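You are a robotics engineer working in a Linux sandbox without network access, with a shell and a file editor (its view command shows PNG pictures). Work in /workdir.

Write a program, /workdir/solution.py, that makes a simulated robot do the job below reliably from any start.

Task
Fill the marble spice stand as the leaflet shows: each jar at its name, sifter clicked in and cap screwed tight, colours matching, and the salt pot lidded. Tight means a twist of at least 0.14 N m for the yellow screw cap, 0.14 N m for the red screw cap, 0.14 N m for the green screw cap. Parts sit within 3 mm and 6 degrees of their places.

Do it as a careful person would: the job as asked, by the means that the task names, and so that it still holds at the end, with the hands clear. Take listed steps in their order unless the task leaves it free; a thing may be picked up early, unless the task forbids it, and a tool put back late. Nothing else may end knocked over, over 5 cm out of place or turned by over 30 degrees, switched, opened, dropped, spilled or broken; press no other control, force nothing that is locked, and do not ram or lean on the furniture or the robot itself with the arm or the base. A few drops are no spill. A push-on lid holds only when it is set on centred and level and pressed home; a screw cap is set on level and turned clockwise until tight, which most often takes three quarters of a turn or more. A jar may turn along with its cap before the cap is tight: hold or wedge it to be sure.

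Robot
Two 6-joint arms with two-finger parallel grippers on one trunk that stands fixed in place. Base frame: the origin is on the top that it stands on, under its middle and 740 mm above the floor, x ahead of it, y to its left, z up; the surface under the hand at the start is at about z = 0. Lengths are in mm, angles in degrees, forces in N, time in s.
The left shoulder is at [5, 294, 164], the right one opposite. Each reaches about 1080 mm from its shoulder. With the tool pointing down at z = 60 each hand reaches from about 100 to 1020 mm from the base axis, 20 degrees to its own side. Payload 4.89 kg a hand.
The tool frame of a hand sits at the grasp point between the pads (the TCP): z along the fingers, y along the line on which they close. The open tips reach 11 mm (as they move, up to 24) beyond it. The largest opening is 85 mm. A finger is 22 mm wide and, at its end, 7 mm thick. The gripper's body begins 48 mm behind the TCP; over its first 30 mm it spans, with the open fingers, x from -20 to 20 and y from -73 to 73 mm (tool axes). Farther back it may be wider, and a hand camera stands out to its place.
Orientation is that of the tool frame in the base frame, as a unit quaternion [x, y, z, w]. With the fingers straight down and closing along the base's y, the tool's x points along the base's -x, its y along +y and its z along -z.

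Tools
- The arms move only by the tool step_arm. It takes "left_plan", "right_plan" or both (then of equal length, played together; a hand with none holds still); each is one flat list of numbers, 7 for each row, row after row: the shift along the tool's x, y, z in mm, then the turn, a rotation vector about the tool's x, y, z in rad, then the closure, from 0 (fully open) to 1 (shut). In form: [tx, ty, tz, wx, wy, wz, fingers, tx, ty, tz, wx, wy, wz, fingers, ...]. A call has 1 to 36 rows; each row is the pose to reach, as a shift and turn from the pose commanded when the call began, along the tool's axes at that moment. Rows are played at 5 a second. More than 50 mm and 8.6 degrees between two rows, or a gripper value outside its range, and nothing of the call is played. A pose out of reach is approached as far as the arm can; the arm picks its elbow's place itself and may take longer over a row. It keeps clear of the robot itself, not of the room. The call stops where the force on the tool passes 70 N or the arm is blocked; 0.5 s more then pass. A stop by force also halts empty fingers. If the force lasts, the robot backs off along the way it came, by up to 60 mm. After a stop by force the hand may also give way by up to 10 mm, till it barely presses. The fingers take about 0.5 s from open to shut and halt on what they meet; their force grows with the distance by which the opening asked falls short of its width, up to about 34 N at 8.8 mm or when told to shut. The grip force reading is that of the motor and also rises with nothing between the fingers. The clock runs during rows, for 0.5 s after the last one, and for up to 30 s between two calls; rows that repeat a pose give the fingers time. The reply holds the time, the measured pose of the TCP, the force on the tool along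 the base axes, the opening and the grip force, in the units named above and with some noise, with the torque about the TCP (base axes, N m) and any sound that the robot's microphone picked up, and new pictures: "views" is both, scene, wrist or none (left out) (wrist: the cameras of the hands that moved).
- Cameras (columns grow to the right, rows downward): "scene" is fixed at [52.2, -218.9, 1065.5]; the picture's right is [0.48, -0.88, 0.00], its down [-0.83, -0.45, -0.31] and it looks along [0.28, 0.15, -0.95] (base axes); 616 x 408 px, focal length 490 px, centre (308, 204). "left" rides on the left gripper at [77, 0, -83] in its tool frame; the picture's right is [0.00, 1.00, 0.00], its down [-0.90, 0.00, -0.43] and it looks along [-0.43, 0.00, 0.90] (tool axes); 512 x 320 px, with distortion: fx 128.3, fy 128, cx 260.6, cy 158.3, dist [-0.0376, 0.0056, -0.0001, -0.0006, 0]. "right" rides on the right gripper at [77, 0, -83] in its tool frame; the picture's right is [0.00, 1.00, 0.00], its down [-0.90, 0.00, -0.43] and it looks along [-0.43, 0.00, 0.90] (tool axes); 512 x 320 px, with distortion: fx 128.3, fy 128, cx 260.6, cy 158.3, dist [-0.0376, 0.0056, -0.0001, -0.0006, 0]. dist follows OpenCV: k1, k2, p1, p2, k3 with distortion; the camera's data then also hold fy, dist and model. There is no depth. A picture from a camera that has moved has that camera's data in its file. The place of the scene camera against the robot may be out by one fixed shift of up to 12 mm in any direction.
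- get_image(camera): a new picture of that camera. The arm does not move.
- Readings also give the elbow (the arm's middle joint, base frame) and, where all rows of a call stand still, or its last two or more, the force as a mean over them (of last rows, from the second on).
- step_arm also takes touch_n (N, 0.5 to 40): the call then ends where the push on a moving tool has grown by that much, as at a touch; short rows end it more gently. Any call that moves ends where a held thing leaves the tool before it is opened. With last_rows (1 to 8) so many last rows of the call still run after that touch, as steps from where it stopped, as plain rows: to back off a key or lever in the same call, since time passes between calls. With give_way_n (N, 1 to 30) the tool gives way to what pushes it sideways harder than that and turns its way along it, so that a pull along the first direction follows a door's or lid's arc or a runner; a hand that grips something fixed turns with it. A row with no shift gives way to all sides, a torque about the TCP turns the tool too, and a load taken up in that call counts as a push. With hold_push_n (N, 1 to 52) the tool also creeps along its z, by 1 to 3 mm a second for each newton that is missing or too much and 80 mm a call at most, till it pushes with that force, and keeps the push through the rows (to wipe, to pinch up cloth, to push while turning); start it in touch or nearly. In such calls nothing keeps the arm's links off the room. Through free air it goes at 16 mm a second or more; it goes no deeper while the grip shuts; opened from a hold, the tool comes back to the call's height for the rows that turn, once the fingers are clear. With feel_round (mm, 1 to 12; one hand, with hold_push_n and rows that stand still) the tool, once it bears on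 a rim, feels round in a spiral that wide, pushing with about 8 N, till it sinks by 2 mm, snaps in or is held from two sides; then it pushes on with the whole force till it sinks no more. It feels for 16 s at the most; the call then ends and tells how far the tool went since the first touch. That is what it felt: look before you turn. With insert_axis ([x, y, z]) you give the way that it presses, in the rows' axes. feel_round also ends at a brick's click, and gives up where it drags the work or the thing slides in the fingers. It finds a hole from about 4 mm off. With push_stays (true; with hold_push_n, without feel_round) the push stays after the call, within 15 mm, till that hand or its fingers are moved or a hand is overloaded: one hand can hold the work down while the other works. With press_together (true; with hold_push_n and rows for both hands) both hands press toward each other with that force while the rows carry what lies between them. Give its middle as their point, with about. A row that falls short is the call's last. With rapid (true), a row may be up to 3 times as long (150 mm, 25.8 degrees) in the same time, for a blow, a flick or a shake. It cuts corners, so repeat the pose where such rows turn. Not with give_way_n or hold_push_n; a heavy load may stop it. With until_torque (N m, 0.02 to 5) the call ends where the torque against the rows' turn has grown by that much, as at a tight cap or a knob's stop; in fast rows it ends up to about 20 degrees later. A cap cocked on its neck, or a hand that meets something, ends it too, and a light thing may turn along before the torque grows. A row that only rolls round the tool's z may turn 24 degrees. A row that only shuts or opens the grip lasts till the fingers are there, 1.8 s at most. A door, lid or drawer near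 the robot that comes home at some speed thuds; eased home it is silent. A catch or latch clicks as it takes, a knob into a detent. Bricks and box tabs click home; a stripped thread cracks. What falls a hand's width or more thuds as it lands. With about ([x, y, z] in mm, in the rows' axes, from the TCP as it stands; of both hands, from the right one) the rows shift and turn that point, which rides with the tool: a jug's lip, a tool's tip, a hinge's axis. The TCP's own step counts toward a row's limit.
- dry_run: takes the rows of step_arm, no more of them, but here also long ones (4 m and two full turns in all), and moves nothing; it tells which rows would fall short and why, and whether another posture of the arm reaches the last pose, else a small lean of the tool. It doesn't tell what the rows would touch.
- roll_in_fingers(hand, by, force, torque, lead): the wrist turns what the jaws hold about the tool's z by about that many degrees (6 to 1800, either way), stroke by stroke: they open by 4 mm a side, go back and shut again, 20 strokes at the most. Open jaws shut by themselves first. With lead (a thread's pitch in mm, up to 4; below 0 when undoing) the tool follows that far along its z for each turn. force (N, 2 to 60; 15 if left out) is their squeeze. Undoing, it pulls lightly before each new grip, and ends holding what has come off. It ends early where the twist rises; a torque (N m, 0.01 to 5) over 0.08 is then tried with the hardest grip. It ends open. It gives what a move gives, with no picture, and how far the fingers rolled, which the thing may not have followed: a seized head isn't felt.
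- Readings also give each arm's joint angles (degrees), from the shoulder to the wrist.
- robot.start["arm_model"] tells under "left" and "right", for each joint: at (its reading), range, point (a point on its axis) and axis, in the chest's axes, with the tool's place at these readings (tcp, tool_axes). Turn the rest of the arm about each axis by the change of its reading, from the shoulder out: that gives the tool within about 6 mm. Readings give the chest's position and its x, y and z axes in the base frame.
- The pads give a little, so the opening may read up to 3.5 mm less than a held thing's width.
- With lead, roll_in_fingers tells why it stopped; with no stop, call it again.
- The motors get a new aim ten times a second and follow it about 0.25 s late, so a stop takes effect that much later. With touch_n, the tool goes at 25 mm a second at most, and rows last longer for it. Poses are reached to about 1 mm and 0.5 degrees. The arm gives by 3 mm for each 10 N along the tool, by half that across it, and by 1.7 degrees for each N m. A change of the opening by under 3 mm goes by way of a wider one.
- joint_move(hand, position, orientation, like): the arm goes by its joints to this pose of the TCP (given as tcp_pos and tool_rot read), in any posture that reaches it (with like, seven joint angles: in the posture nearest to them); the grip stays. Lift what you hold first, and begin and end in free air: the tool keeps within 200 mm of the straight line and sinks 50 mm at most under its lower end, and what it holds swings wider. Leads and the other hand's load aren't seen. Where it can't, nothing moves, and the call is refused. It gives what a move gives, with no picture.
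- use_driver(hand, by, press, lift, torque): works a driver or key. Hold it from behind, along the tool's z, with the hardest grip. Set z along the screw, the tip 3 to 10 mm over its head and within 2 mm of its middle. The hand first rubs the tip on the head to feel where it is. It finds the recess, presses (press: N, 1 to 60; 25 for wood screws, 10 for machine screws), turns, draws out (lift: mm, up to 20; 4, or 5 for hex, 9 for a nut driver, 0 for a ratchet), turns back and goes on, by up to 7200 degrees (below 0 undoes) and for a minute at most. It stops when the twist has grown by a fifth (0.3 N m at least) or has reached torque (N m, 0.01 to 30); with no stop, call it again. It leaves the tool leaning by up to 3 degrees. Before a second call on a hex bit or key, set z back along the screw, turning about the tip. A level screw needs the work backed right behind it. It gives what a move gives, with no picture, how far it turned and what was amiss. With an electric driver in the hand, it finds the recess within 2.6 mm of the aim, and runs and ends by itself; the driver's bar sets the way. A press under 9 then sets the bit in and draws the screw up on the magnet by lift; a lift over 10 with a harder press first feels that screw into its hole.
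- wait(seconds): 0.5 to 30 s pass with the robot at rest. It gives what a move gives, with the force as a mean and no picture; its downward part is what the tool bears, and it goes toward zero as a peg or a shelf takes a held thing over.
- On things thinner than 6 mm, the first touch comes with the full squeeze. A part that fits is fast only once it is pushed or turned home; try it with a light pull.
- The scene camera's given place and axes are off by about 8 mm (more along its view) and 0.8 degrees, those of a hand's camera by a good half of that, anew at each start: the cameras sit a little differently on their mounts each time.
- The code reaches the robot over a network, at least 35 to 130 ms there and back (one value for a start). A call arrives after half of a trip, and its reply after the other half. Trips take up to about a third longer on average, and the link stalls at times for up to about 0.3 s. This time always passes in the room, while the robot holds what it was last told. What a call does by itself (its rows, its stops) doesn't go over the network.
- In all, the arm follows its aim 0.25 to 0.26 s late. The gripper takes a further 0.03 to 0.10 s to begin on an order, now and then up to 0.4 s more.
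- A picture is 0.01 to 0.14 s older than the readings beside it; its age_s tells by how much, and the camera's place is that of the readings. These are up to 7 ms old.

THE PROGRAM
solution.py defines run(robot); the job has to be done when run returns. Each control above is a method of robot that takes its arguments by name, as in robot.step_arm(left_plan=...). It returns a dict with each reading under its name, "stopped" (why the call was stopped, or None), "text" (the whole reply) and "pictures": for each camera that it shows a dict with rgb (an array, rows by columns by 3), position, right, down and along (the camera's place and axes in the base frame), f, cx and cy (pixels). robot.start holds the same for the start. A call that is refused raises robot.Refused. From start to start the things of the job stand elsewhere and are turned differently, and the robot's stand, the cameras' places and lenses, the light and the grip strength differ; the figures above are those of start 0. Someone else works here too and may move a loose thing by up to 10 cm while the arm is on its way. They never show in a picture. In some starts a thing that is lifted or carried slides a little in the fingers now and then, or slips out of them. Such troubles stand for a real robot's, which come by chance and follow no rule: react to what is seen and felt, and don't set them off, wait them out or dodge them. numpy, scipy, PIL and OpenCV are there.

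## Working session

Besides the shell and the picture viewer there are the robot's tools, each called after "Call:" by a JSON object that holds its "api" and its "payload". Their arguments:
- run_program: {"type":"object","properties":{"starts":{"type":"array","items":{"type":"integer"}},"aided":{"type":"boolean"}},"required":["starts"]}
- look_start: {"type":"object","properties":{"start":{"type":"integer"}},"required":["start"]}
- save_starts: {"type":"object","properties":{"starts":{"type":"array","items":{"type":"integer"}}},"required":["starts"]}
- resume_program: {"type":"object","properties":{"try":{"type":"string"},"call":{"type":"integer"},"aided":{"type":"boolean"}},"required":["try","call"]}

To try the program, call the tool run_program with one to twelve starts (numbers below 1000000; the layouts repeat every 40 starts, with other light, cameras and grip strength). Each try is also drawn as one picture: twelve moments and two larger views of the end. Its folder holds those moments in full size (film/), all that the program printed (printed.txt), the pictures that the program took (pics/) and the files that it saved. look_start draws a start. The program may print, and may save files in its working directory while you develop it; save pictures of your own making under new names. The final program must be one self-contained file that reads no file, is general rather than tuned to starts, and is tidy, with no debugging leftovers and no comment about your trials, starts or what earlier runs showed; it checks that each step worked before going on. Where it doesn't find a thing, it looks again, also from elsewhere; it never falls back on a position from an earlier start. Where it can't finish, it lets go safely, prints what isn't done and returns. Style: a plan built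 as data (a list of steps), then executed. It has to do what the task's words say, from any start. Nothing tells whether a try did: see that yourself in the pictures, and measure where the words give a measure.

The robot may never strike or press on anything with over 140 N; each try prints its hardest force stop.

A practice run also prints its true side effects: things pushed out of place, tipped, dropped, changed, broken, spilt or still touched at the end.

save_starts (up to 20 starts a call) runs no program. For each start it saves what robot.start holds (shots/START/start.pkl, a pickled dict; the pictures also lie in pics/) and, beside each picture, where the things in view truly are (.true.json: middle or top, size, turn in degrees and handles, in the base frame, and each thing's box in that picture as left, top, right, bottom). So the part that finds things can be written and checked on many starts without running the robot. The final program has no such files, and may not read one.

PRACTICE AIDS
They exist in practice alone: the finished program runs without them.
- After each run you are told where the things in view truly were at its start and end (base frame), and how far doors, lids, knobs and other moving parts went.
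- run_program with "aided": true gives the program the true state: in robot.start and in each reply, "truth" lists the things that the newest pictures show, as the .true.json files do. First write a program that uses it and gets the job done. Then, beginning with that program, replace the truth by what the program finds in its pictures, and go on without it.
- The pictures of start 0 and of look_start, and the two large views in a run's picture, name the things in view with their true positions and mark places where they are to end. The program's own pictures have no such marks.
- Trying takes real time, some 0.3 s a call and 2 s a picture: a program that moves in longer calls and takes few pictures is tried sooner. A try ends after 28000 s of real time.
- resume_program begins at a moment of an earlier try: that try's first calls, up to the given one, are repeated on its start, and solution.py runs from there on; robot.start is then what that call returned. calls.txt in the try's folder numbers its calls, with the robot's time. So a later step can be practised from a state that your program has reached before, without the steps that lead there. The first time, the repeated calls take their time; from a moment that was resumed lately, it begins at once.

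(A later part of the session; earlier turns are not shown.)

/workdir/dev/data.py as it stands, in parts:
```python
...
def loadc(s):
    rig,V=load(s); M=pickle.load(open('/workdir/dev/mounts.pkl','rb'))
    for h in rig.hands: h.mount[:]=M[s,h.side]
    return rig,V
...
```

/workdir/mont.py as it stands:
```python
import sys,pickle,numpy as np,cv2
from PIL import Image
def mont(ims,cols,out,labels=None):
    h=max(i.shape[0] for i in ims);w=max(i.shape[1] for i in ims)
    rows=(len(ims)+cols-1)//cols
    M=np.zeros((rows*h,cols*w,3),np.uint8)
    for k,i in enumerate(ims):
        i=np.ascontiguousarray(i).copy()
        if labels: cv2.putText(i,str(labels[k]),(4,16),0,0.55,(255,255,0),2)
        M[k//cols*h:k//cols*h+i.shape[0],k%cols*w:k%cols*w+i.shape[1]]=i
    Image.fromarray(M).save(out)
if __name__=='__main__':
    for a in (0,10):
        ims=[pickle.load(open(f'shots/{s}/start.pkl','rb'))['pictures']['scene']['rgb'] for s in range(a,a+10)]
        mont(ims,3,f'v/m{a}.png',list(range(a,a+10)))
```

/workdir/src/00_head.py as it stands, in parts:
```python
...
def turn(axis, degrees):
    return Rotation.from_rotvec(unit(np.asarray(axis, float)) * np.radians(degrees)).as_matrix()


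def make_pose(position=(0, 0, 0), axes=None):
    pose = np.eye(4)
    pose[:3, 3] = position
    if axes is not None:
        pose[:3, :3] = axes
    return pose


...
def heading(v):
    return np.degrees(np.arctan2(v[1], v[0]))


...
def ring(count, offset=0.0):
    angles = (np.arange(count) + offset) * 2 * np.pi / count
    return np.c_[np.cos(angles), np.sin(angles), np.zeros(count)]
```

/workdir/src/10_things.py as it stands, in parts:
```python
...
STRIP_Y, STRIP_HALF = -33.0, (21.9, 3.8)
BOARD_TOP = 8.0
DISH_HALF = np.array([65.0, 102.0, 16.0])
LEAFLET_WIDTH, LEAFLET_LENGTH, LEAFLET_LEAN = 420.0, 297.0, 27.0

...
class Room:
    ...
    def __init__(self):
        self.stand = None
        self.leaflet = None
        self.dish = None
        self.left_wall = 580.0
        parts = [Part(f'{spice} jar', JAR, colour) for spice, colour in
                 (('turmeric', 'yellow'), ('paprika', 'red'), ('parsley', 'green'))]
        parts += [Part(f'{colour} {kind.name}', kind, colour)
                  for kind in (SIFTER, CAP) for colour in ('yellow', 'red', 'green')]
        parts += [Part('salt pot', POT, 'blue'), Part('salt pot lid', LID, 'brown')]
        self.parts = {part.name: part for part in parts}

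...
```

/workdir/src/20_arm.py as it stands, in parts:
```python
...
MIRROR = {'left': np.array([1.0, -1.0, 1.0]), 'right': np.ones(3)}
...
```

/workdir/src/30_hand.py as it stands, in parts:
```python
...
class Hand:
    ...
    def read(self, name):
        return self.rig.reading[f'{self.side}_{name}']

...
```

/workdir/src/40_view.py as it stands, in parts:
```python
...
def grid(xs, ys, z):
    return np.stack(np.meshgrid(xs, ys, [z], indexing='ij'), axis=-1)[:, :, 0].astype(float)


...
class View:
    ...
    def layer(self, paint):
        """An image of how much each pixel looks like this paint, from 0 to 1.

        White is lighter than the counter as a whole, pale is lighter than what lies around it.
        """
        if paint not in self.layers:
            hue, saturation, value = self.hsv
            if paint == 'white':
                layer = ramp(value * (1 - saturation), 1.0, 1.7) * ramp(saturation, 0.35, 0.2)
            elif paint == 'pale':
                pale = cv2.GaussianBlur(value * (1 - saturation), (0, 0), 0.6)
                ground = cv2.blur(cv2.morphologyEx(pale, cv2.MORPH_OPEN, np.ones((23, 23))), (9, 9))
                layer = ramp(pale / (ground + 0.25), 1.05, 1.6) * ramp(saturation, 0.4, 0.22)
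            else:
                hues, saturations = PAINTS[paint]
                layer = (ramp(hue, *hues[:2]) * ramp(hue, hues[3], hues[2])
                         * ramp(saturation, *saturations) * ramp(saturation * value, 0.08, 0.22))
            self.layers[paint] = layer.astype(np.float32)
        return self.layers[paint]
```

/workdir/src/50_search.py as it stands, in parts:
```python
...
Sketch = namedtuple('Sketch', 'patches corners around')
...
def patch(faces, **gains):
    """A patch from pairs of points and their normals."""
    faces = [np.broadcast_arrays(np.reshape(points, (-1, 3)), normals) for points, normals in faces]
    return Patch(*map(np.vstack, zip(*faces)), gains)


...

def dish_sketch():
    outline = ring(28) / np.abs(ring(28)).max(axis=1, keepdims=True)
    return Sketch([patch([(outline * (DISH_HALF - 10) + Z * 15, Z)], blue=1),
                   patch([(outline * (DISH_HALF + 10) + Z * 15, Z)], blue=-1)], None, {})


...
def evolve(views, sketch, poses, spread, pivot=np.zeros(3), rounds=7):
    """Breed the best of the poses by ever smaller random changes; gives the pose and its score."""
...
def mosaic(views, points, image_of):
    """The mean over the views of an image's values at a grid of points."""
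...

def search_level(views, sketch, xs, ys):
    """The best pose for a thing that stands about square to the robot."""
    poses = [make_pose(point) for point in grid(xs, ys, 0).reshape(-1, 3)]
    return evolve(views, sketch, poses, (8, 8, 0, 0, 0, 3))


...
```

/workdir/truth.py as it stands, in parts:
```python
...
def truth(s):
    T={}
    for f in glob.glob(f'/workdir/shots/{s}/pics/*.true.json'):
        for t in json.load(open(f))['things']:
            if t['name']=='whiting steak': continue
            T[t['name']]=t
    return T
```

```bash
cd /workdir && cat src/55_edges.py src/60_find.py; cat dev/d1.py dev/data.py dev/fake.py dev/load.py dev/two.sh; cat /tmp/a.py
```

```text
# ------------------------------------------------------------------------- exact poses from edges

# An edge is a set of points with the direction that leads out of the shape; the cue weighs red,
# green and blue so that their sum drops on the way out.
Edges = namedtuple('Edges', 'points outward along cues')
Sighting = namedtuple('Sighting', 'view points pixels normals share')

CUES = {'yellow': (0.5, 0.5, -1), 'red': (1, -0.5, -0.5), 'green': (-0.5, 1, -0.5),
        'blue': (-0.7, -0.3, 1), 'brown': (1, 0, -1), 'white': (0.1, 0.2, 0.7),
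        'light': (0.35, 0.35, 0.2)}
FAINTEST_EDGE = 3.0


def edges_of(points, outward, along, cue):
    return Edges(*np.broadcast_arrays(points, outward, along, np.array(CUES[cue], float)))


def joined(edges):
    return Edges(*map(np.vstack, zip(*edges)))


def rectangle_edges(middle, a, b, counts, cue):
    """The sides of the rectangle middle +- a +- b, without their ends."""
    return joined([edges_of(middle + side * out + np.linspace(-1, 1, count + 2)[1:-1, None] * along,
                            side * unit(out), unit(along), cue)
                   for along, out, count in ((a, b, counts[0]), (b, a, counts[1]))
                   for side in (1, -1)])


def stand_edges(eye):
    top = Z * STAND_TOP
    return joined([rectangle_edges(top, X * STAND_HALF[0], Y * STAND_HALF[1], (36, 12), 'white')]
                  + [rectangle_edges(top + (x, STRIP_Y, 0), X * STRIP_HALF[0], Y * STRIP_HALF[1],
                                     (7, 2), colour) for colour, x in POCKETS.items()])


def drum_edges(eye, piece, cue):
    """The outline of a cylinder as seen from eye, and the rim of its top where that is lit."""
    out = ring(36)
    along, near = np.cross(Z, out), out @ eye > piece.radius
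    edges = []
    for z, up in ((piece.top, 1), (piece.bottom, -1)):
        rim = out * piece.radius + Z * z
        if (eye[2] - z) * up < 0:
            edges.append(edges_of(rim[near], Z * up, along[near], cue))
        else:
            edges.append(edges_of(rim[~near], out[~near], along[~near], cue))
            if up > 0:
                edges.append(edges_of(rim[near], out[near], along[near], 'light'))
    spread = np.degrees(np.arccos(min(piece.radius / np.hypot(*eye[:2]), 1)))
    heights = np.arange(piece.bottom + 3, piece.top - 2, 4.0)[:, None]
    for angle in (spread, -spread) if spread > 25 else ():
        side = turn(Z, heading(eye) + angle) @ X
        edges.append(edges_of(side * piece.radius + Z * heights, side, Z, cue))
    return joined(edges)


def jar_edges(eye):
    """The white neck and the white fields of the labels."""
    body, neck = JAR.pieces
    edges = [drum_edges(eye, neck, 'white')]
    if eye[2] > neck.top + 20:
        out = ring(24)
        edges.append(edges_of(out * NECK_BORE + Z * neck.top, -out, np.cross(Z, out), 'white'))
    for out in ring(4):
        middle = out * body.radius + Z * LABEL_HEIGHT
        if unit(eye - middle) @ out > 0.2:
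            edges.append(rectangle_edges(middle, np.cross(Z, out) * LABEL_HALF[0],
                                         Z * LABEL_HALF[1], (12, 4), 'white'))
    edges = joined(edges)
    core = Solids([box((-20, -20, 0), (20, 20, body.top - 5)), rod(Z * 70, Z * 85, NECK_BORE - 1)])
    return Edges(*(field[~core.hide(eye, edges.points)] for field in edges))


def pot_edges(eye):
    """The rim of the pot; its glossy wall counts only where it is seen from the side."""
    wall, out = POT.pieces[0], ring(30)
    if unit(eye - Z * wall.top)[2] < 0.6:
        return drum_edges(eye, wall, 'blue')
    along, far = np.cross(Z, out), out @ eye < wall.radius
    rim, bore = out * wall.radius + Z * wall.top, out * POT_BORE + Z * wall.top
    return joined([edges_of(rim, out, along, 'white'), edges_of(rim[far], out[far], along[far], 'blue'),
                   edges_of(bore[far], -out[far], along[far], 'white'),
                   edges_of(bore[~far], -out[~far], along[~far], 'blue')])


def part_edges(part, eye):
    if part.kind in (JAR, POT):
        return jar_edges(eye) if part.kind is JAR else pot_edges(eye)
    edges = []
    for piece in part.kind.pieces:
        outline = drum_edges(eye, piece, part.colour)
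        others = [rod(Z * p.bottom, Z * p.top, p.radius) for p in part.kind.pieces if p != piece]
        if others:
            beside = outline.points + 1.5 * outline.outward
            lost = Solids(others).hide(eye, eye + 2 * (beside - eye))
            if piece.radius == max(p.radius for p in part.kind.pieces):
                lost &= outline.points[:, 2] != piece.top
                lost |= Solids(others).hide(eye, outline.points)
            outline = Edges(*(field[~lost] for field in outline))
        edges.append(outline)
    return joined(edges)


def sight(view, shape, pose, reach, obstacles):
    """Look for the edges of shape up to reach pixels beside where pose puts them."""
    edges = shape(apply(inverse(pose), view.eye))
    seen = view.sees(apply(pose, edges.points), obstacles)
    points, outward, along, cues = (field[seen] for field in edges)
    if len(points) < 8:
        return None
    pixels, beside, ahead = (view.pixels(apply(pose, points + step)) for step in (0, outward, along))
    normals = unit(ahead - pixels) @ [[0, 1], [-1, 0]]
    normals *= np.sign(((beside - pixels) * normals).sum(axis=1, keepdims=True))
    offsets = np.arange(-reach - 2, reach + 2.01, 0.25)
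    probes = (pixels[:, None] + offsets[:, None] * normals[:, None]).astype(np.float32)
    colours = cv2.remap(view.rgb, probes, None, cv2.INTER_CUBIC, borderMode=cv2.BORDER_REPLICATE)
    drop = -4 * gaussian_filter1d((colours * cues[:, None]).sum(axis=2), 2, axis=1, order=1)
    inner = drop[:, 8:-8]
    peaks = (inner >= drop[:, 7:-9]) & (inner > drop[:, 9:-7]) & (inner > FAINTEST_EDGE)
    best = (peaks * inner * (1 - 0.6 * (offsets[8:-8] / reach) ** 2)).argmax(axis=1) + 8
    found = peaks.any(axis=1)
    if not found.any():
        return None
    before, at, after = (drop[found, best[found] + i] for i in (-1, 0, 1))
    offset = offsets[best[found]] + 0.125 * (before - after) / (before - 2 * at + after)
    return Sighting(view, points[found], pixels[found] + offset[:, None] * normals[found],
                    normals[found], 1 / len(points))


def misfit(sighting, pose, mount=None):
    pixels = sighting.view.pixels(apply(pose, sighting.points), mount)
    return ((pixels - sighting.pixels) * sighting.normals).sum(axis=1)


def support(views, shape, pose, obstacles):
    """For each view, the share of the visible edges that lie right where pose puts them."""
    sightings = [sight(view, shape, pose, 2.5, obstacles) for view in views]
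    return [(np.abs(misfit(s, pose)) < 0.8).sum() * s.share for s in sightings if s]


def robust_step(residuals, prior, scale):
    """The parameters that make residuals small, heeding outliers little and prior lightly."""
    values = np.zeros(len(prior))
    start = residuals(values)
    slope = np.array([(residuals(step) - start) / 0.01 for step in 0.01 * np.eye(len(prior))]).T
    for _ in range(8):
        weighted = slope.T / (1 + ((start + slope @ values) / scale) ** 2)
        values = -np.linalg.solve(weighted @ slope + np.diag(prior), weighted @ start)
    return values


def fit_edges(views, shape, pose, free, obstacles=None, reaches=(4, 3, 2, 2, 1.5, 1.5)):
    """Move pose till the edges match; free lists the ways it may move, along its own axes."""
    ways = np.eye(6)[list(free)]
    for reach in reaches:
        sightings = [s for s in (sight(v, shape, pose, reach, obstacles) for v in views) if s]
        if not sightings:
            break
        pivot = make_pose(Z * np.vstack([s.points for s in sightings])[:, 2].mean())

        def moved(values):
            return pose @ pivot @ small_pose(values @ ways) @ inverse(pivot)

        pose = moved(robust_step(lambda v: np.concatenate([misfit(s, moved(v)) for s in sightings]),
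                                 ways @ [1, 1, 1, 3, 3, 3] * reach ** 3 / 200, reach / 4))
    return pose


def calibrate(hand, views, stand, obstacles):
    """Find how the hand's camera sits on its mount, from views of the stand; gives the stand."""
    ways = np.eye(6)[[0, 1, 5]]
    for reach in (9, 7, 5, 4, 3, 2, 1.5, 1.5):
        sightings = [s for s in (sight(v, stand_edges, stand, reach, obstacles) for v in views) if s]
        step = robust_step(lambda v: np.concatenate(
            [misfit(s, stand @ small_pose(v[6:] @ ways), hand.mount + v[:6]) for s in sightings]),
            np.r_[np.full(3, 0.05), np.full(3, 2.0), np.full(3, 0.01)], reach / 5)
        hand.mount += step[:6]
        stand = stand @ small_pose(step[6:] @ ways)
    return stand


# --------------------------------------------------------------------------------- finding things

Match = namedtuple('Match', 'score part pose flat')


def measure(views, room, part, guess):
    """The part's exact pose near guess: flat on counter or board if that fits, else as it is."""
    obstacles, shape = room.obstacles([part]), partial(part_edges, part)
    top = Z * part.kind.pieces[-1 if part.kind is not LID else 1].top

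    def match(pose, flat):
        return Match(np.mean(support(views, shape, pose, obstacles) or [0]), part, pose, flat)

    loose = match(fit_edges(views, shape, guess, range(6), obstacles), False)
    if tilt_of(loose.pose) > 45:
        return loose
    flats = []
    for z in (0, BOARD_TOP):
        pose = make_pose(apply(loose.pose, top) * [1, 1, 0] + Z * z, level(loose.pose)[:3, :3])
        flats.append(match(fit_edges(views, shape, pose, (0, 1, 5), obstacles, (3, 2, 1.5)), True))
    flat = max(flats, key=lambda m: m.score)
    again = match(fit_edges(views, shape, flat.pose, range(6), obstacles, (2, 2, 1.5, 1.5)), False)
    loose = max(loose, again, key=lambda m: m.score)
    return flat if flat.score > loose.score - 0.08 or tilt_of(loose.pose) < 4 else loose


def candidates(views, room, part, near=None):
    """Matches for the part wherever one of its clues shows."""
    obstacles, sketch, matches = room.obstacles([part]), part_sketch(part), []
    for clue in clues(part):
        for spot in spots(views, clue, obstacles, near):
            shown = best_views(views, spot, obstacles, 5)
            if len(shown) >= 2:
                pose, score = evolve(shown, sketch, resting_poses(part, clue, spot),
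                                     (4, 4, 4, 8, 8, 8), Z * clue.anchor)
                if score > 0.35:
                    match = measure(shown, room, part, pose)
                    score = likeness(shown, sketch, match.pose[None])[0]
                    matches.append(match._replace(score=match.score * score))
    return matches


import pickle,time
np.set_printoptions(precision=2,suppress=True,linewidth=200)
NAMES={'turmeric jar':'square turmeric jar','paprika jar':'square paprika jar','parsley jar':'square parsley jar','yellow cap':'yellow screw cap','red cap':'red screw cap','green cap':'green screw cap'}
def room_from_truth(room,T):
    if 'marble spice stand' in T:
        t=T['marble spice stand']; room.stand=make_pose((*t['centre'][:2],0),turn(Z,t['yaw']))
    if 'spice stand leaflet' in T:
        t=T['spice stand leaflet']; R=turn(Z,t['yaw']+90); room.leaflet=make_pose(np.array([*t['centre'][:2],0])-96*R[:,0],R)
    for n,p in room.parts.items():
        t=T.get(NAMES.get(n,n))
        if t:
            R=turn(Z,t['yaw'])@turn(Y,t['tilt']); p.pose=make_pose(np.array(t['centre'])-R[:,2]*p.height/2,R)
SURVEY=[((390,170,250),0,0),((420,290,260),0,22),((390,400,250),0,0),((300,300,260),-60,-20),((330,130,230),-10,-35)]
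def vantage(hand,point,distance,yaw0,aside=0):
    ob=hand.room.obstacles()
    for pitch in (0,15,-15,30,-30,45):
        for dy in (0,30,-30,60,-60,90,-90,135,-135,180):
            R=pointing_down(yaw0+dy,pitch); ax=R@np.array([-.43,0,.903])
            P=make_pose(point-distance*ax-R@CAMERA+R[:,1]*aside,R)
            p=hand.posture_at(P)
            if p and hand.clear([p],ob,12): return P
def run(robot):
    rig=Rig(robot); T={}; D=[]
    def up():
        for t in rig.reading.get('truth') or []: T[t['name']]=t
        room_from_truth(rig.room,T)
    def shot(hand,tag):
        v=View(hand); up()
        D.append(dict(tag=tag,side=hand.side,reading={k:v for k,v in rig.reading.items() if k not in('pictures','arm_model','text','truth')},pic=rig.reading['pictures'][hand.side],truth=dict(T)))
    up()
    try:
        for hand in rig.hands:
            P=hand.pose; hand.slide(shifted(P,Z*max(340-P[2,3],0))); P=hand.pose; hand.slide(shifted(P,X*min(400-P[0,3],0)))
        for hand in rig.hands:
            m=-MIRROR[hand.side][1]
            for pos,yaw,pitch in SURVEY:
                hand.travel(make_pose(np.array(pos)*[1,m,1],pointing_down(yaw*m,pitch))); shot(hand,'survey')
            for d,yaw in ((190,-60),(280,0),(190,60)):
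                P=vantage(hand,apply(rig.room.stand,Z*40),d,yaw)
                if P is not None: hand.travel(P); shot(hand,'stand')
            for p in rig.room.parts.values():
                if (p.kind in (JAR,POT))!=(hand.side=='left') or p.pose is None: continue
                yaw=heading(p.middle-SHOULDER*MIRROR[hand.side])
                for d,a in ((200,-45),(200,45),(150 if p.kind is not JAR else 170,0)):
                    P=vantage(hand,p.middle,d,yaw,a)
                    try:
                        if P is not None: hand.travel(P); shot(hand,p.name)
                    except Trouble as e: print(p.name,e)
            hand.travel(make_pose((420,430*m,340),pointing_down(0)))
    except Trouble as e: print('ABORT',e)
    print('t',rig.reading['t'],len(D))
    pickle.dump(D,open('data.pkl','wb'))
exec(open('/workdir/dev/load.py').read()); exec(open('/workdir/dev/fake.py').read())
from mont import mont
RUNS={int(f.split('start')[1].split('/')[0]):f for f in sorted(glob.glob('/workdir/runs/01[13]_*/data.pkl'))}
class Rep(Fake):
    def get_image(s,camera): return {'pictures':{camera:s.pic}}
def load(s,f=None):
    D=pickle.load(open(f or RUNS[s],'rb')); r=Rep(D[0]['reading']); rig=Rig(r); V=[]
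    for d in D:
        rig.reading.update(d['reading']); r.pic=d['pic']; v=View(getattr(rig,d['side'])); v.tag=d['tag']; v.truth=d['truth']; V.append(v)
    return rig,V
def tr(v,name): return v.truth.get(NAMES.get(name,name))
def crop(v,p,r=40,z=3,draw=None):
    u=v.pixels(np.array(p,float)); M=np.array([[z,0,z*(r-u[0])],[0,z,z*(r-u[1])]])
    im=cv2.warpAffine(np.clip(v.rgb,0,255).astype(np.uint8),M,(int(2*r*z),int(2*r*z)),flags=cv2.INTER_CUBIC)
    for pts,c in draw or []:
        for q in pts: cv2.circle(im,tuple(int(x*8) for x in M@[*q,1]),8,c,-1,shift=3)
    return im
def loadc(s):
    rig,V=load(s); M=pickle.load(open('/workdir/dev/mounts.pkl','rb'))
    for h in rig.hands: h.mount[:]=M[s,h.side]
    return rig,V
def samp(v,P):
    m=v.pixels(P).astype(np.float32); return cv2.remap(v.rgb,m,None,cv2.INTER_CUBIC)
def tpose(v,n):
    r=Room(); room_from_truth(r,v.truth); return r.parts[n].pose
from truth import truth
NAMES={'turmeric jar':'square turmeric jar','paprika jar':'square paprika jar','parsley jar':'square parsley jar','yellow cap':'yellow screw cap','red cap':'red screw cap','green cap':'green screw cap'}
def room_from_truth(room,T):
    if 'marble spice stand' in T:
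        t=T['marble spice stand']; room.stand=make_pose((*t['centre'][:2],0),turn(Z,t['yaw']))
    if 'spice stand leaflet' in T:
        t=T['spice stand leaflet']; R=turn(Z,t['yaw']+90); room.leaflet=make_pose(np.array([*t['centre'][:2],0])-96*R[:,0],R)
    for n,p in room.parts.items():
        t=T.get(NAMES.get(n,n))
        if t:
            R=turn(Z,t['yaw'])@turn(Y,t['tilt']); p.pose=make_pose(np.array(t['centre'])-R[:,2]*p.height/2,R)
class Fake:
    """kinematic stand-in for the robot"""
    class Refused(Exception): pass
    def __init__(s,st): s.start=st; s.st=dict(st); s.t=0; s.n=0
    def pose(s,h): return make_pose(s.st[h+'_tcp_pos'],Rotation.from_quat(s.st[h+'_tool_rot']).as_matrix())
    def put(s,h,P):
        lo,hi=JOINT_LOW.copy(),JOINT_HIGH.copy(); JOINT_LOW[:]=lo-4; JOINT_HIGH[:]=hi+4; q=joints_for(h,P); JOINT_LOW[:]=lo; JOINT_HIGH[:]=hi
        assert q is not None
        s.st.update({h+'_tcp_pos':P[:3,3],h+'_tool_rot':Rotation.from_matrix(P[:3,:3]).as_quat(),h+'_joint angles':np.insert(q,2,0)})
    def step_arm(s,**k):
        for h in('left','right'):
            if h+'_plan' in k:
                R=np.array(k[h+'_plan']).reshape(-1,7); assert len(R)<=36
                P=[s.pose(h)]+[s.pose(h)@small_pose(np.r_[r[:3],np.degrees(r[3:6])]) for r in R]
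                for a,b in zip(P,P[1:]):
                    d=difference(a,b); assert np.linalg.norm(d[:3])<50 and np.linalg.norm(d[3:])<8.6,d
                s.put(h,P[-1]); s.st[h+'_grip_width']=85*(1-R[-1,6]); s.t+=len(R)*.2+.6
        return {**s.st,'stopped':None}
    def get_image(s,camera):
        s.n+=1; p=dict(s.start['pictures'][camera]); R=s.pose(camera)[:3,:3]
        p.update(right=R@[0,1,0],down=R@[-.903,0,-.4297],along=R@[-.4297,0,.903]); return {**s.st,'pictures':{camera:p}}
import glob,sys,os,pickle,time
sys.path.insert(0,'/workdir')
for f in sorted(glob.glob('/workdir/src/*.py')): exec(compile(open(f).read(),f,'exec'))
np.set_printoptions(precision=2,suppress=True,linewidth=200)
export OMP_NUM_THREADS=1 OPENBLAS_NUM_THREADS=1; python3 $1 19 2 38 6 14 21 26 > /tmp/o1 2>&1 & python3 $1 35 37 39 43 50 55 67 >/tmp/o2 2>&1; wait; cat /tmp/o1 /tmp/o2
exec(open('dev/data.py').read())
SS=[int(a) for a in sys.argv[1:]]
for s in SS:
    rig,V=loadc(s); W=[v for v in V if v.tag=='survey']; T=Room(); room_from_truth(T,{**V[-1].truth,**W[-1].truth}); t0=time.time()
    room=rig.room; room.stand=T.stand; room.leaflet=T.leaflet; room.left_wall=search_left_wall(W); room.dish=search_level(W,dish_sketch(),range(500,700,12),range(300,760,12))[0]
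    o=[]
    for n,p in room.parts.items():
        C=[(m.score,m.pose) for m in candidates(W,room,p)]
        t=T.parts[n]; e=[np.linalg.norm(apply(P,Z*p.height/2)-t.middle) for sc,P in C]
        good=[c for c,d in zip(C,e) if d<20]; bad=[c[0] for c,d in zip(C,e) if d>=20]
        if good:
            sc,P=max(good,key=lambda c:c[0]); o.append(f'{n[:3]}{p.kind.name[0]} {sc:.2f}/{max(bad+[0]):.2f} d{np.linalg.norm(apply(P,Z*p.height/2)-t.middle):.0f} t{tilt_of(P):.0f}/{tilt_of(t.pose):.0f}')
        else: o.append(f'{n} MISSING {max(bad+[0]):.2f}')
    print(s,' | '.join(o),round(time.time()-t0),flush=True)
```

View /workdir/start0/pics/000_scene.png

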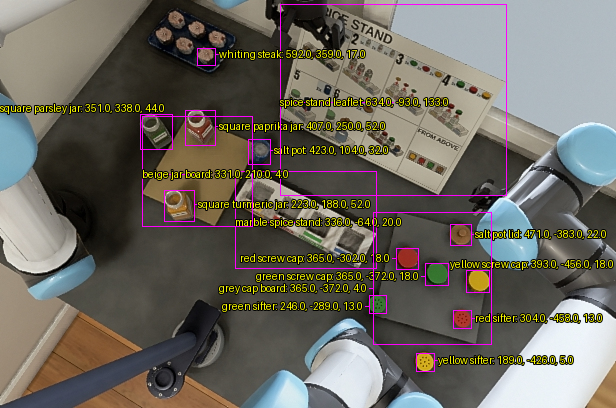

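```bash
cd /workdir && cat truth.py && python3 - <<'E'
from truth import truth
import numpy as np
for s in range(40):
    T=truth(s)
    o=[]
    for n,a in (('marble spice stand','ST'),('square turmeric jar','Jy'),('square paprika jar','Jr'),('square parsley jar','Jg'),('salt pot','P'),('salt pot lid','L'),('yellow sifter','Sy'),('red sifter','Sr'),('green sifter','Sg'),('yellow screw cap','Cy'),('red screw cap','Cr'),('green screw cap','Cg')):
        t=T.get(n)
        if t is None: o.append(a+' ?'); continue
        c=t['centre']; o.append(f"{a}{c[0]:.0f},{c[1]:.0f}"+(f" y{t['yaw']:.0f}" if a=='ST' else (f" T{t['tilt']:.0f}" if t['tilt']>1.5 else '')))
    print(s,' '.join(o))
print(truth(0))
E
```

```text
import json,glob
def truth(s):
    T={}
    for f in glob.glob(f'/workdir/shots/{s}/pics/*.true.json'):
        for t in json.load(open(f))['things']:
            if t['name']=='whiting steak': continue
            T[t['name']]=t
    return T
0 ST336,-64 y-90 Jy223,188 Jr407,250 Jg351,338 P423,104 T14 L471,-383 Sy189,-426 Sr304,-458 Sg246,-289 Cy393,-456 Cr365,-302 Cg365,-372
1 ST339,33 y45 Jy266,243 Jr433,356 Jg189,351 P401,287 L465,-222 Sy187,-294 T26 Sr246,-340 Sg214,-192 Cy382,-375 Cr348,-156 Cg334,-290
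2 ST352,121 y-94 Jy220,358 Jr415,552 T12 Jg231,425 P419,347 L433,-219 Sy161,-198 Sr123,-313 Sg157,-95 Cy249,-299 T13 Cr328,-92 Cg331,-174
3 ST287,-32 y10 Jy229,153 Jr408,329 Jg244,295 P476,188 L472,-373 Sy284,-364 Sr177,-510 Sg ? Cy354,-454 Cr389,-299 Cg364,-377
4 ST348,19 y-77 Jy232,99 Jr409,292 Jg ? P350,229 L456,-252 Sy182,-328 Sr240,-395 Sg182,-190 Cy401,-395 Cr311,-204 Cg341,-284
5 ST340,-78 y-90 Jy275,148 Jr406,268 Jg227,318 P453,47 L459,-413 T18 Sy189,-384 T2 Sr210,-480 Sg219,-308 Cy310,-466 Cr299,-285 Cg337,-347
6 ST341,41 y11 Jy143,240 T90 Jr407,288 Jg223,303 P363,191 T18 L410,-218 Sy157,-217 Sr246,-389 T29 Sg259,-159 T35 Cy340,-343 Cr430,-117 Cg340,-273
7 ST212,156 y-26 Jy294,339 Jr530,394 Jg335,465 P454,194 L429,-140 Sy192,-188 Sr267,-274 Sg268,-10 Cy405,-274 Cr343,-78 Cg363,-196
8 ST300,-7 y6 Jy227,264 Jr486,330 Jg ? P350,286 L362,-216 Sy155,-239 T22 Sr ? Sg201,-164 T23 Cy257,-426 Cr282,-205 Cg270,-269
9 ST356,-26 y-93 Jy262,21 Jr419,219 Jg303,291 P452,119 L510,-312 Sy255,-313 Sr231,-377 Sg262,-253 Cy423,-408 Cr376,-252 Cg327,-353
10 ST365,72 y-101 Jy296,302 Jr563,394 Jg247,413 P411,297 L557,-241 Sy273,-252 Sr234,-358 T21 Sg240,-151 Cy420,-338 Cr332,-164 Cg403,-236
11 ST281,75 y-85 Jy242,295 Jr457,369 Jg285,355 P393,239 T22 L448,-191 Sy219,-270 Sr156,-310 T35 Sg104,-163 Cy320,-338 T18 Cr315,-146 Cg291,-226
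12 ST356,20 y-90 Jy186,241 Jr539,310 Jg202,427 P405,226 L550,-246 Sy233,-277 Sr175,-352 Sg236,-197 Cy427,-436 Cr326,-177 Cg340,-273
13 ST350,-24 y92 Jy127,167 Jr374,366 T12 Jg217,437 P370,201 L447,-277 Sy189,-361 Sr253,-414 Sg213,-158 Cy367,-394 Cr323,-249 Cg348,-325
14 ST342,14 y-87 Jy303,251 Jr514,331 T90 Jg ? P449,52 L590,-260 Sy231,-321 Sr192,-429 Sg282,-201 Cy424,-382 Cr340,-203 Cg374,-275
15 ST269,7 y-19 Jy131,161 Jr362,297 Jg162,353 P364,215 L392,-353 Sy106,-209 Sr ? Sg250,-157 Cy292,-395 T15 Cr323,-206 Cg287,-270
16 ST331,-7 y162 Jy256,125 Jr389,307 Jg204,234 T12 P385,225 L475,-251 Sy78,-140 Sr94,-259 Sg249,-174 Cy308,-391 T13 Cr349,-183 Cg291,-268
17 ST332,-18 y-5 Jy242,194 Jr540,252 Jg289,303 P435,100 L398,-231 Sy271,-348 Sr186,-379 Sg212,-279 Cy423,-387 Cr294,-236 Cg318,-303
18 ST278,-70 y-30 Jy196,211 T12 Jr374,327 Jg172,303 P395,157 L405,-309 Sy ? Sr225,-475 Sg256,-236 Cy332,-514 Cr376,-227 Cg335,-341
19 ST317,62 y-87 Jy162,171 Jr348,407 Jg63,221 P334,324 L389,-198 Sy20,-181 Sr59,-284 Sg162,-34 Cy303,-252 Cr290,-153 Cg229,-217
20 ST280,14 y163 Jy226,162 Jr355,308 Jg238,381 P454,265 L349,-244 Sy ? Sr ? Sg238,-128 Cy ? Cr277,-205 Cg267,-274
21 ST283,-87 y46 Jy254,168 Jr419,265 Jg154,254 T90 P460,174 T17 L424,-388 Sy267,-349 Sr209,-520 Sg195,-287 T24 Cy298,-447 Cr332,-272 Cg331,-374
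22 ST221,55 y-176 Jy283,232 Jr581,341 Jg255,341 P458,256 T12 L459,-207 T19 Sy253,-309 Sr261,-361 Sg240,-109 Cy339,-355 Cr306,-213 Cg333,-285
23 ST354,-82 y146 Jy264,203 Jr496,188 Jg181,367 P418,130 L447,-434 Sy276,-375 Sr225,-441 T28 Sg305,-238 Cy350,-523 Cr381,-317 Cg354,-379
24 ST229,55 y175 Jy233,334 Jr434,416 Jg224,416 P399,189 L396,-169 Sy ? Sr181,-296 T38 Sg193,-46 Cy225,-235 Cr281,-55 Cg304,-215
25 ST308,28 y-90 Jy209,254 Jr376,395 Jg244,401 P414,264 L426,-278 T22 Sy218,-287 Sr228,-350 Sg ? Cy408,-391 T16 Cr314,-180 Cg296,-284
26 ST343,-35 y-173 Jy295,202 Jr501,384 T90 Jg ? P439,262 L526,-326 Sy264,-265 Sr193,-358 Sg272,-173 Cy340,-453 T17 Cr332,-260 Cg319,-328
27 ST355,10 y145 Jy304,233 Jr386,409 Jg298,309 P373,236 L443,-314 Sy269,-253 Sr154,-362 Sg291,-153 Cy365,-384 Cr344,-226 Cg365,-314
28 ST263,-64 y37 Jy250,159 Jr487,278 Jg293,290 P354,156 L471,-357 Sy257,-390 Sr296,-512 T28 Sg180,-242 Cy365,-495 Cr355,-319 Cg362,-389
29 ST255,-29 y179 Jy224,216 Jr347,277 Jg222,352 P354,208 L435,-290 Sy48,-294 Sr ? Sg223,-215 Cy340,-361 Cr330,-171 Cg339,-267
30 ST377,32 y130 Jy266,228 Jr372,417 Jg191,423 P466,335 T14 L417,-291 Sy229,-297 Sr ? Sg167,-172 Cy326,-358 Cr350,-190 Cg349,-287
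31 ST261,47 y29 Jy285,257 Jr410,448 Jg233,344 P527,285 L431,-284 Sy112,-200 Sr258,-380 Sg271,-223 Cy339,-406 T19 Cr337,-219 Cg353,-289
32 ST277,-44 y165 Jy241,116 Jr318,371 Jg187,230 P363,195 L466,-357 Sy69,-288 Sr276,-398 Sg310,-274 Cy346,-473 Cr372,-299 Cg367,-369
33 ST266,-52 y-166 Jy135,112 Jr364,277 Jg132,275 P393,138 L462,-353 Sy280,-394 Sr239,-461 Sg171,-298 Cy398,-482 T19 Cr316,-291 Cg351,-369
34 ST228,97 y141 Jy243,332 Jr401,517 Jg270,429 P369,334 L391,-202 Sy172,-197 Sr145,-305 T20 Sg221,-145 Cy218,-301 Cr298,-155 Cg294,-294
35 ST245,-111 y171 Jy161,217 T90 Jr413,295 Jg ? P402,179 L445,-332 Sy65,-296 Sr288,-438 Sg180,-233 Cy353,-435 Cr306,-298 Cg310,-368
36 ST343,-67 y3 Jy157,87 Jr485,265 Jg311,246 P398,130 L451,-369 Sy263,-365 Sr177,-314 Sg242,-293 Cy182,-496 Cr347,-320 Cg349,-390
37 ST337,25 y-92 Jy196,133 Jr507,332 T90 Jg289,305 P433,136 L446,-246 Sy201,-276 Sr ? Sg182,-104 Cy360,-400 T14 Cr348,-180 Cg358,-301
38 ST304,-20 y-94 Jy172,93 Jr451,196 T74 Jg302,331 P409,78 L463,-306 Sy216,-366 Sr246,-444 Sg198,-265 Cy321,-404 Cr276,-264 Cg277,-334
39 ST303,33 y-93 Jy258,314 Jr525,328 Jg189,326 T90 P389,286 L398,-258 Sy181,-258 Sr205,-399 Sg31,-128 Cy272,-395 Cr295,-227 Cg296,-297
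{'marble spice stand': {'name': 'marble spice stand', 'centre': [336.0, -64.0, 20.0], 'size': [310.0, 80.0, 40.0], 'yaw': -90.0, 'tilt': 0, 'foot_top_z': [0.0, 40.0], 'box': [115, -8, 276, 52]}, 'square turmeric jar': {'name': 'square turmeric jar', 'centre': [223.0, 188.0, 52.0], 'size': [44.0, 44.0, 88.0], 'yaw': 41.0, 'tilt': 0, 'foot_top_z': [8.0, 96.0]}, 'square paprika jar': {'name': 'square paprika jar', 'centre': [407.0, 250.0, 52.0], 'size': [44.0, 44.0, 88.0], 'yaw': -96.0, 'tilt': 0, 'foot_top_z': [8.0, 96.0], 'box': [325, 39, 372, 75]}, 'square parsley jar': {'name': 'square parsley jar', 'centre': [351.0, 338.0, 44.0], 'size': [44.0, 44.0, 88.0], 'yaw': 156.0, 'tilt': 0, 'foot_top_z': [0.0, 88.0], 'box': [363, 0, 428, 53]}, 'salt pot': {'name': 'salt pot', 'centre': [423.0, 104.0, 32.0], 'size': [44.0, 44.0, 55.0], 'yaw': -140.0, 'tilt': 14, 'foot_top_z': [-3.0, 66.0], 'box': [267, 54, 289, 80]}, 'salt pot lid': {'name': 'salt pot lid', 'centre': [471.0, -383.0, 22.0], 'size': [46.0, 46.0, 28.0], 'yaw': 53.0, 'tilt': 0, 'foot_top_z': [8.0, 36.0], 'box': [85, 85, 107, 105]}, 'yellow sifter': {'name': 'yellow sifter', 'centre': [189.0, -426.0, 5.0], 'size': [36.0, 36.0, 10.0], 'yaw': -175.0, 'tilt': 0, 'foot_top_z': [0.0, 10.0]}, 'yellow screw cap': {'name': 'yellow screw cap', 'centre': [393.0, -456.0, 18.0], 'size': [44.0, 44.0, 20.0], 'yaw': 105.0, 'tilt': 0, 'foot_top_z': [8.0, 28.0], 'box': [29, 46, 65, 72]}, 'red sifter': {'name': 'red sifter', 'centre': [304.0, -458.0, 13.0], 'size': [36.0, 36.0, 10.0], 'yaw': 103.0, 'tilt': 0, 'foot_top_z': [8.0, 18.0], 'box': [-11, -14, 28, 18]}, 'red screw cap': {'name': 'red screw cap', 'centre': [365.0, -302.0, 18.0], 'size': [44.0, 44.0, 20.0], 'yaw': 111.0, 'tilt': 0, 'foot_top_z': [8.0, 28.0], 'box': [89, 30, 119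, 58]}, 'green sifter': {'name': 'green sifter', 'centre': [246.0, -289.0, 13.0], 'size': [36.0, 36.0, 10.0], 'yaw': 143.0, 'tilt': 0, 'foot_top_z': [8.0, 18.0]}, 'green screw cap': {'name': 'green screw cap', 'centre': [365.0, -372.0, 18.0], 'size': [44.0, 44.0, 20.0], 'yaw': 103.0, 'tilt': 0, 'foot_top_z': [8.0, 28.0], 'box': [57, 30, 92, 58]}, 'grey cap board': {'name': 'grey cap board', 'centre': [365.0, -372.0, 4.0], 'size': [220.0, 240.0, 8.0], 'yaw': -77.0, 'tilt': 0, 'foot_top_z': [0.0, 8.0], 'box': [-20, -17, 152, 108]}, 'spice stand leaflet': {'name': 'spice stand leaflet', 'centre': [634.0, -93.0, 133.0], 'size': [420.0, 193.0, 265.0], 'yaw': -90.0, 'tilt': 0, 'foot_top_z': [0.0, 265.0], 'box': [42, 117, 297, 241]}, 'beige jar board': {'name': 'beige jar board', 'centre': [331.0, 210.0, 4.0], 'size': [190.0, 220.0, 8.0], 'yaw': -85.0, 'tilt': 0, 'foot_top_z': [0.0, 8.0], 'box': [284, -8, 375, 83]}}
```

```bash
cd /workdir && cat > /tmp/a.py <<'E'
exec(open('dev/data.py').read())
ims=[];L=[]
for s in (19,2,38,6,14,21,26,35,37,39,43,50,55,67):
    rig,V=loadc(s); W=[v for v in V if v.tag=='survey']
    T=V[-1].truth
    print(s,[(T[n]['centre'],T[n]['size'],T[n]['yaw']) for n in ('grey cap board','beige jar board')])
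    pts=grid(range(620,20,-3),range(640,-640,-3),8)
    im=np.dstack([mosaic(W,pts,lambda v:v.rgb[...,c].copy()) for c in range(3)])
    ims.append(np.clip(im*1.3,0,255).astype(np.uint8)); L.append(str(s))
mont(ims[:12],3,'v/mos.png',L)
E
python3 /tmp/a.py
```

```text
19 [([290.0, -223.0, 4.0], [220.0, 240.0, 8.0], -90.0), ([292.0, 363.0, 4.0], [190.0, 220.0, 8.0], -91.0)]
2 [([340.0, -173.0, 4.0], [220.0, 240.0, 8.0], -90.0), ([331.0, 429.0, 4.0], [190.0, 220.0, 8.0], -93.0)]
38 [([277.0, -334.0, 4.0], [220.0, 240.0, 8.0], -89.0), ([309.0, 273.0, 4.0], [190.0, 220.0, 8.0], -100.0)]
6 [([340.0, -273.0, 4.0], [220.0, 240.0, 8.0], -90.0), ([323.0, 295.0, 4.0], [190.0, 220.0, 8.0], -83.0)]
14 [([340.0, -273.0, 4.0], [220.0, 240.0, 8.0], -90.0), ([332.0, 331.0, 4.0], [190.0, 220.0, 8.0], -91.0)]
21 [([331.0, -374.0, 4.0], [220.0, 240.0, 8.0], -85.0), ([338.0, 213.0, 4.0], [190.0, 220.0, 8.0], -94.0)]
26 [([319.0, -328.0, 4.0], [220.0, 240.0, 8.0], -101.0), ([357.0, 255.0, 4.0], [190.0, 220.0, 8.0], -67.0)]
35 [([354.0, -365.0, 4.0], [220.0, 240.0, 8.0], -91.0), ([340.0, 202.0, 4.0], [190.0, 220.0, 8.0], -90.0)]
37 [([361.0, -276.0, 4.0], [220.0, 240.0, 8.0], -83.0), ([326.0, 325.0, 4.0], [190.0, 220.0, 8.0], -92.0)]
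39 [([296.0, -297.0, 4.0], [220.0, 240.0, 8.0], -89.0), ([293.0, 305.0, 4.0], [190.0, 220.0, 8.0], -88.0)]
43 [([356.0, -384.0, 4.0], [220.0, 240.0, 8.0], -91.0), ([317.0, 220.0, 4.0], [190.0, 220.0, 8.0], -110.0)]
50 [([334.0, -234.0, 4.0], [220.0, 240.0, 8.0], -88.0), ([315.0, 352.0, 4.0], [190.0, 220.0, 8.0], -86.0)]
55 [([313.0, -275.0, 4.0], [220.0, 240.0, 8.0], -98.0), ([261.0, 304.0, 4.0], [190.0, 220.0, 8.0], -89.0)]
67 [([365.0, -314.0, 4.0], [220.0, 240.0, 8.0], -90.0), ([340.0, 252.0, 4.0], [190.0, 220.0, 8.0], -90.0)]
```

View /workdir/v/mos.png

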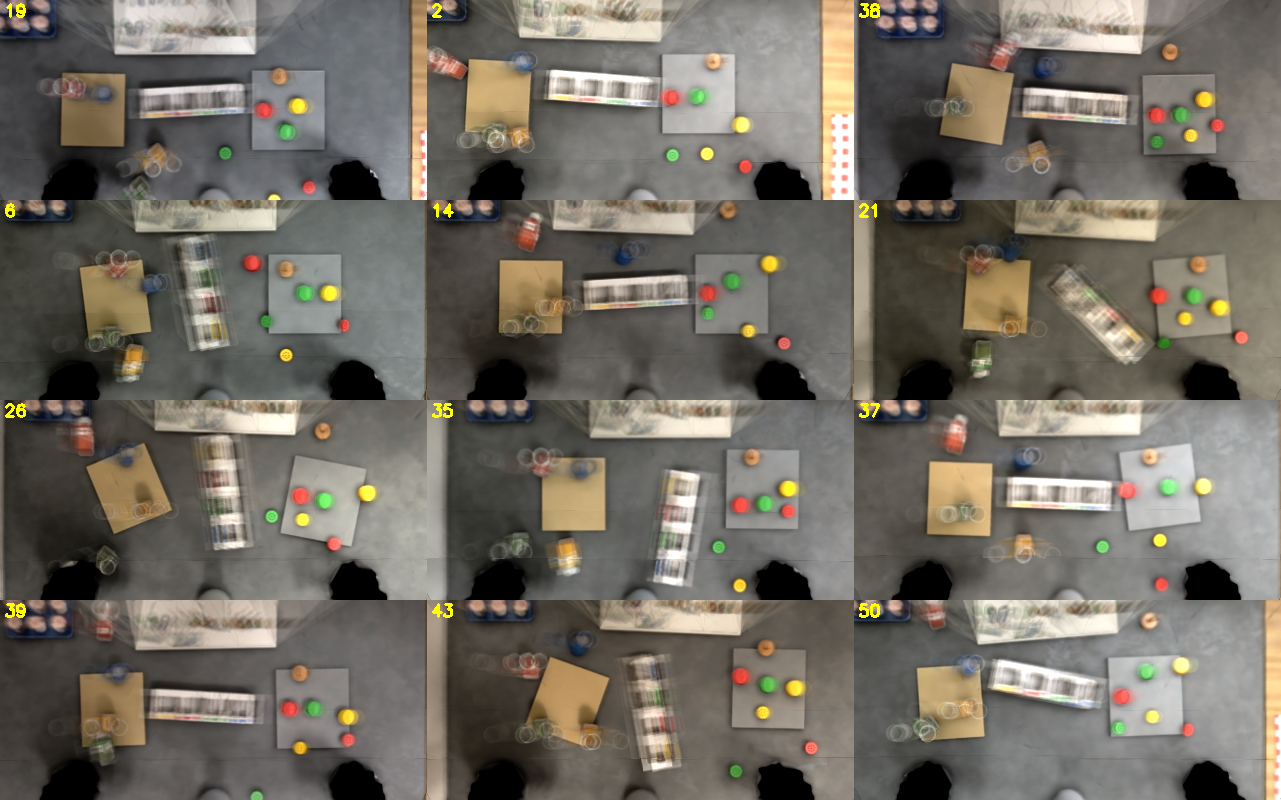

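```bash
cd /workdir && python3 - <<'E'
import re
p='src/10_things.py'; s=open(p).read()
s=s.replace("""BOARD_TOP = 8.0
""","""BOARD_TOP = 8.0
BOARD_HALVES = {'left': np.array([110.0, 95.0, 0.0]), 'right': np.array([120.0, 110.0, 0.0])}
""")
s=s.replace("""        self.left_wall = 580.0
""","""        self.boards = {}
        self.left_wall = 580.0
""")
open(p,'w').write(s)
p='src/40_view.py'; s=open(p).read()
s=s.replace("""            elif paint == 'pale':""","""            elif paint == 'light':
                layer = np.log(np.clip(value, 0.6, 1.8)) * (1 - self.layer('white'))
            elif paint == 'pale':""")
open(p,'w').write(s)
p='src/50_search.py'; s=open(p).read()
s=s.replace('''def dish_sketch():
    outline = ring(28) / np.abs(ring(28)).max(axis=1, keepdims=True)
    return Sketch([patch([(outline * (DISH_HALF - 10) + Z * 15, Z)], blue=1),
                   patch([(outline * (DISH_HALF + 10) + Z * 15, Z)], blue=-1)], None, {})
''','''def slab_sketch(half, height, paint):
    outline = ring(40) / np.abs(ring(40)).max(axis=1, keepdims=True)
    return Sketch([patch([(outline * (half - side * inset) + Z * height, Z) for inset in (4, 12)],
                         **{paint: side}) for side in (1, -1)], None, {})
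''')
s=s.replace('''    poses = [make_pose(point) for point in grid(xs, ys, 0).reshape(-1, 3)]
    return evolve(views, sketch, poses, (8, 8, 0, 0, 0, 3))''','''    poses = [make_pose(point, turn(Z, yaw))
             for point in grid(xs, ys, 0).reshape(-1, 3) for yaw in yaws]
    return evolve(views, sketch, poses, (8, 8, 0, 0, 0, 4), rounds=9)''').replace("def search_level(views, sketch, xs, ys):","def search_level(views, sketch, xs, ys, yaws=(0,)):")
open(p,'w').write(s)
E
cat > /tmp/a.py <<'E'
exec(open('dev/data.py').read())
SS=[int(a) for a in sys.argv[1:]]
for s in SS:
    rig,V=loadc(s); W=[v for v in V if v.tag=='survey']; T=V[-1].truth; o=[]; t0=time.time()
    for side,n in (('left','beige jar board'),('right','grey cap board')):
        m=-MIRROR[side][1]
        P,sc=search_level(W,slab_sketch(BOARD_HALVES[side],BOARD_TOP,'light'),range(200,460,20),m*np.arange(120,520,20),(-24,-12,0,12,24))
        o.append(f"{side} {sc:.2f} {P[:2,3]-T[n]['centre'][:2]} {heading(P[:3,0])-90-T[n]['yaw']:.1f}")
    P,sc=search_level(W,slab_sketch(DISH_HALF,15,'blue'),range(500,700,12),range(300,760,12))
    print(s,o,P[:2,3],round(sc,2),round(time.time()-t0))
E
sh dev/two.sh /tmp/a.py
```

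```text
19 ['left 0.77 [-0.67 -0.32] -0.1', 'right 0.30 [ 1.26 -1.07] -0.5'] [567.09 568.16] 0.58 3
2 ['left 0.57 [-1.89 -1.6 ] -0.6', 'right 0.25 [ 1.6  -1.17] 0.2'] [617.54 621.53] 0.41 2
38 ['left 0.70 [-0.45 -0.23] -0.1', 'right 0.24 [ 0.33 -1.78] 0.0'] [565.24 469.79] 0.61 2
6 ['left 0.61 [-0.5   0.66] 0.5', 'right 0.24 [-0.39 -0.5 ] -0.4'] [616.72 521.53] 0.51 2
14 ['left 0.68 [-2.01 -1.49] 0.2', 'right 0.28 [-2.19 -0.63] -0.5'] [616.16 521.94] 0.52 3
21 ['left 0.59 [-3.05 -0.41] -0.5', 'right 0.22 [-1.61  0.36] 0.1'] [616.64 422.01] 0.31 3
26 ['left 0.70 [-0.57 -0.11] -0.8', 'right 0.22 [-0.96 -2.44] -0.5'] [615.97 470.24] 0.51 2
35 ['left 0.66 [-0.7  -0.08] 0.1', 'right 0.21 [-0.34 -0.85] 0.7'] [614.42 422.28] 0.52 3
37 ['left 0.77 [-0.91 -0.87] -0.1', 'right 0.20 [-0.63 -0.32] 0.0'] [615.86 521.36] 0.43 3
39 ['left 0.63 [-0.78 -1.2 ] 0.2', 'right 0.25 [-0.7  -1.31] 0.6'] [567.  519.9] 0.54 3
43 ['left 0.60 [-0.41  0.05] 0.8', 'right 0.28 [-0.09 -0.96] 0.1'] [616.11 420.32] 0.53 2
50 ['left 0.65 [-0.22 -0.36] -0.1', 'right 0.21 [-0.12 -1.74] -1.0'] [617.82 572.54] 0.39 3
55 ['left 0.56 [-0.19 -0.3 ] -0.4', 'right 0.22 [ 0.49 -0.65] -0.6'] [567.12 520.7 ] 0.55 2
67 ['left 0.67 [-0.64 -0.17] 0.3', 'right 0.18 [ 1.75 -1.77] -0.0'] [617.64 471.66] 0.29 3
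```

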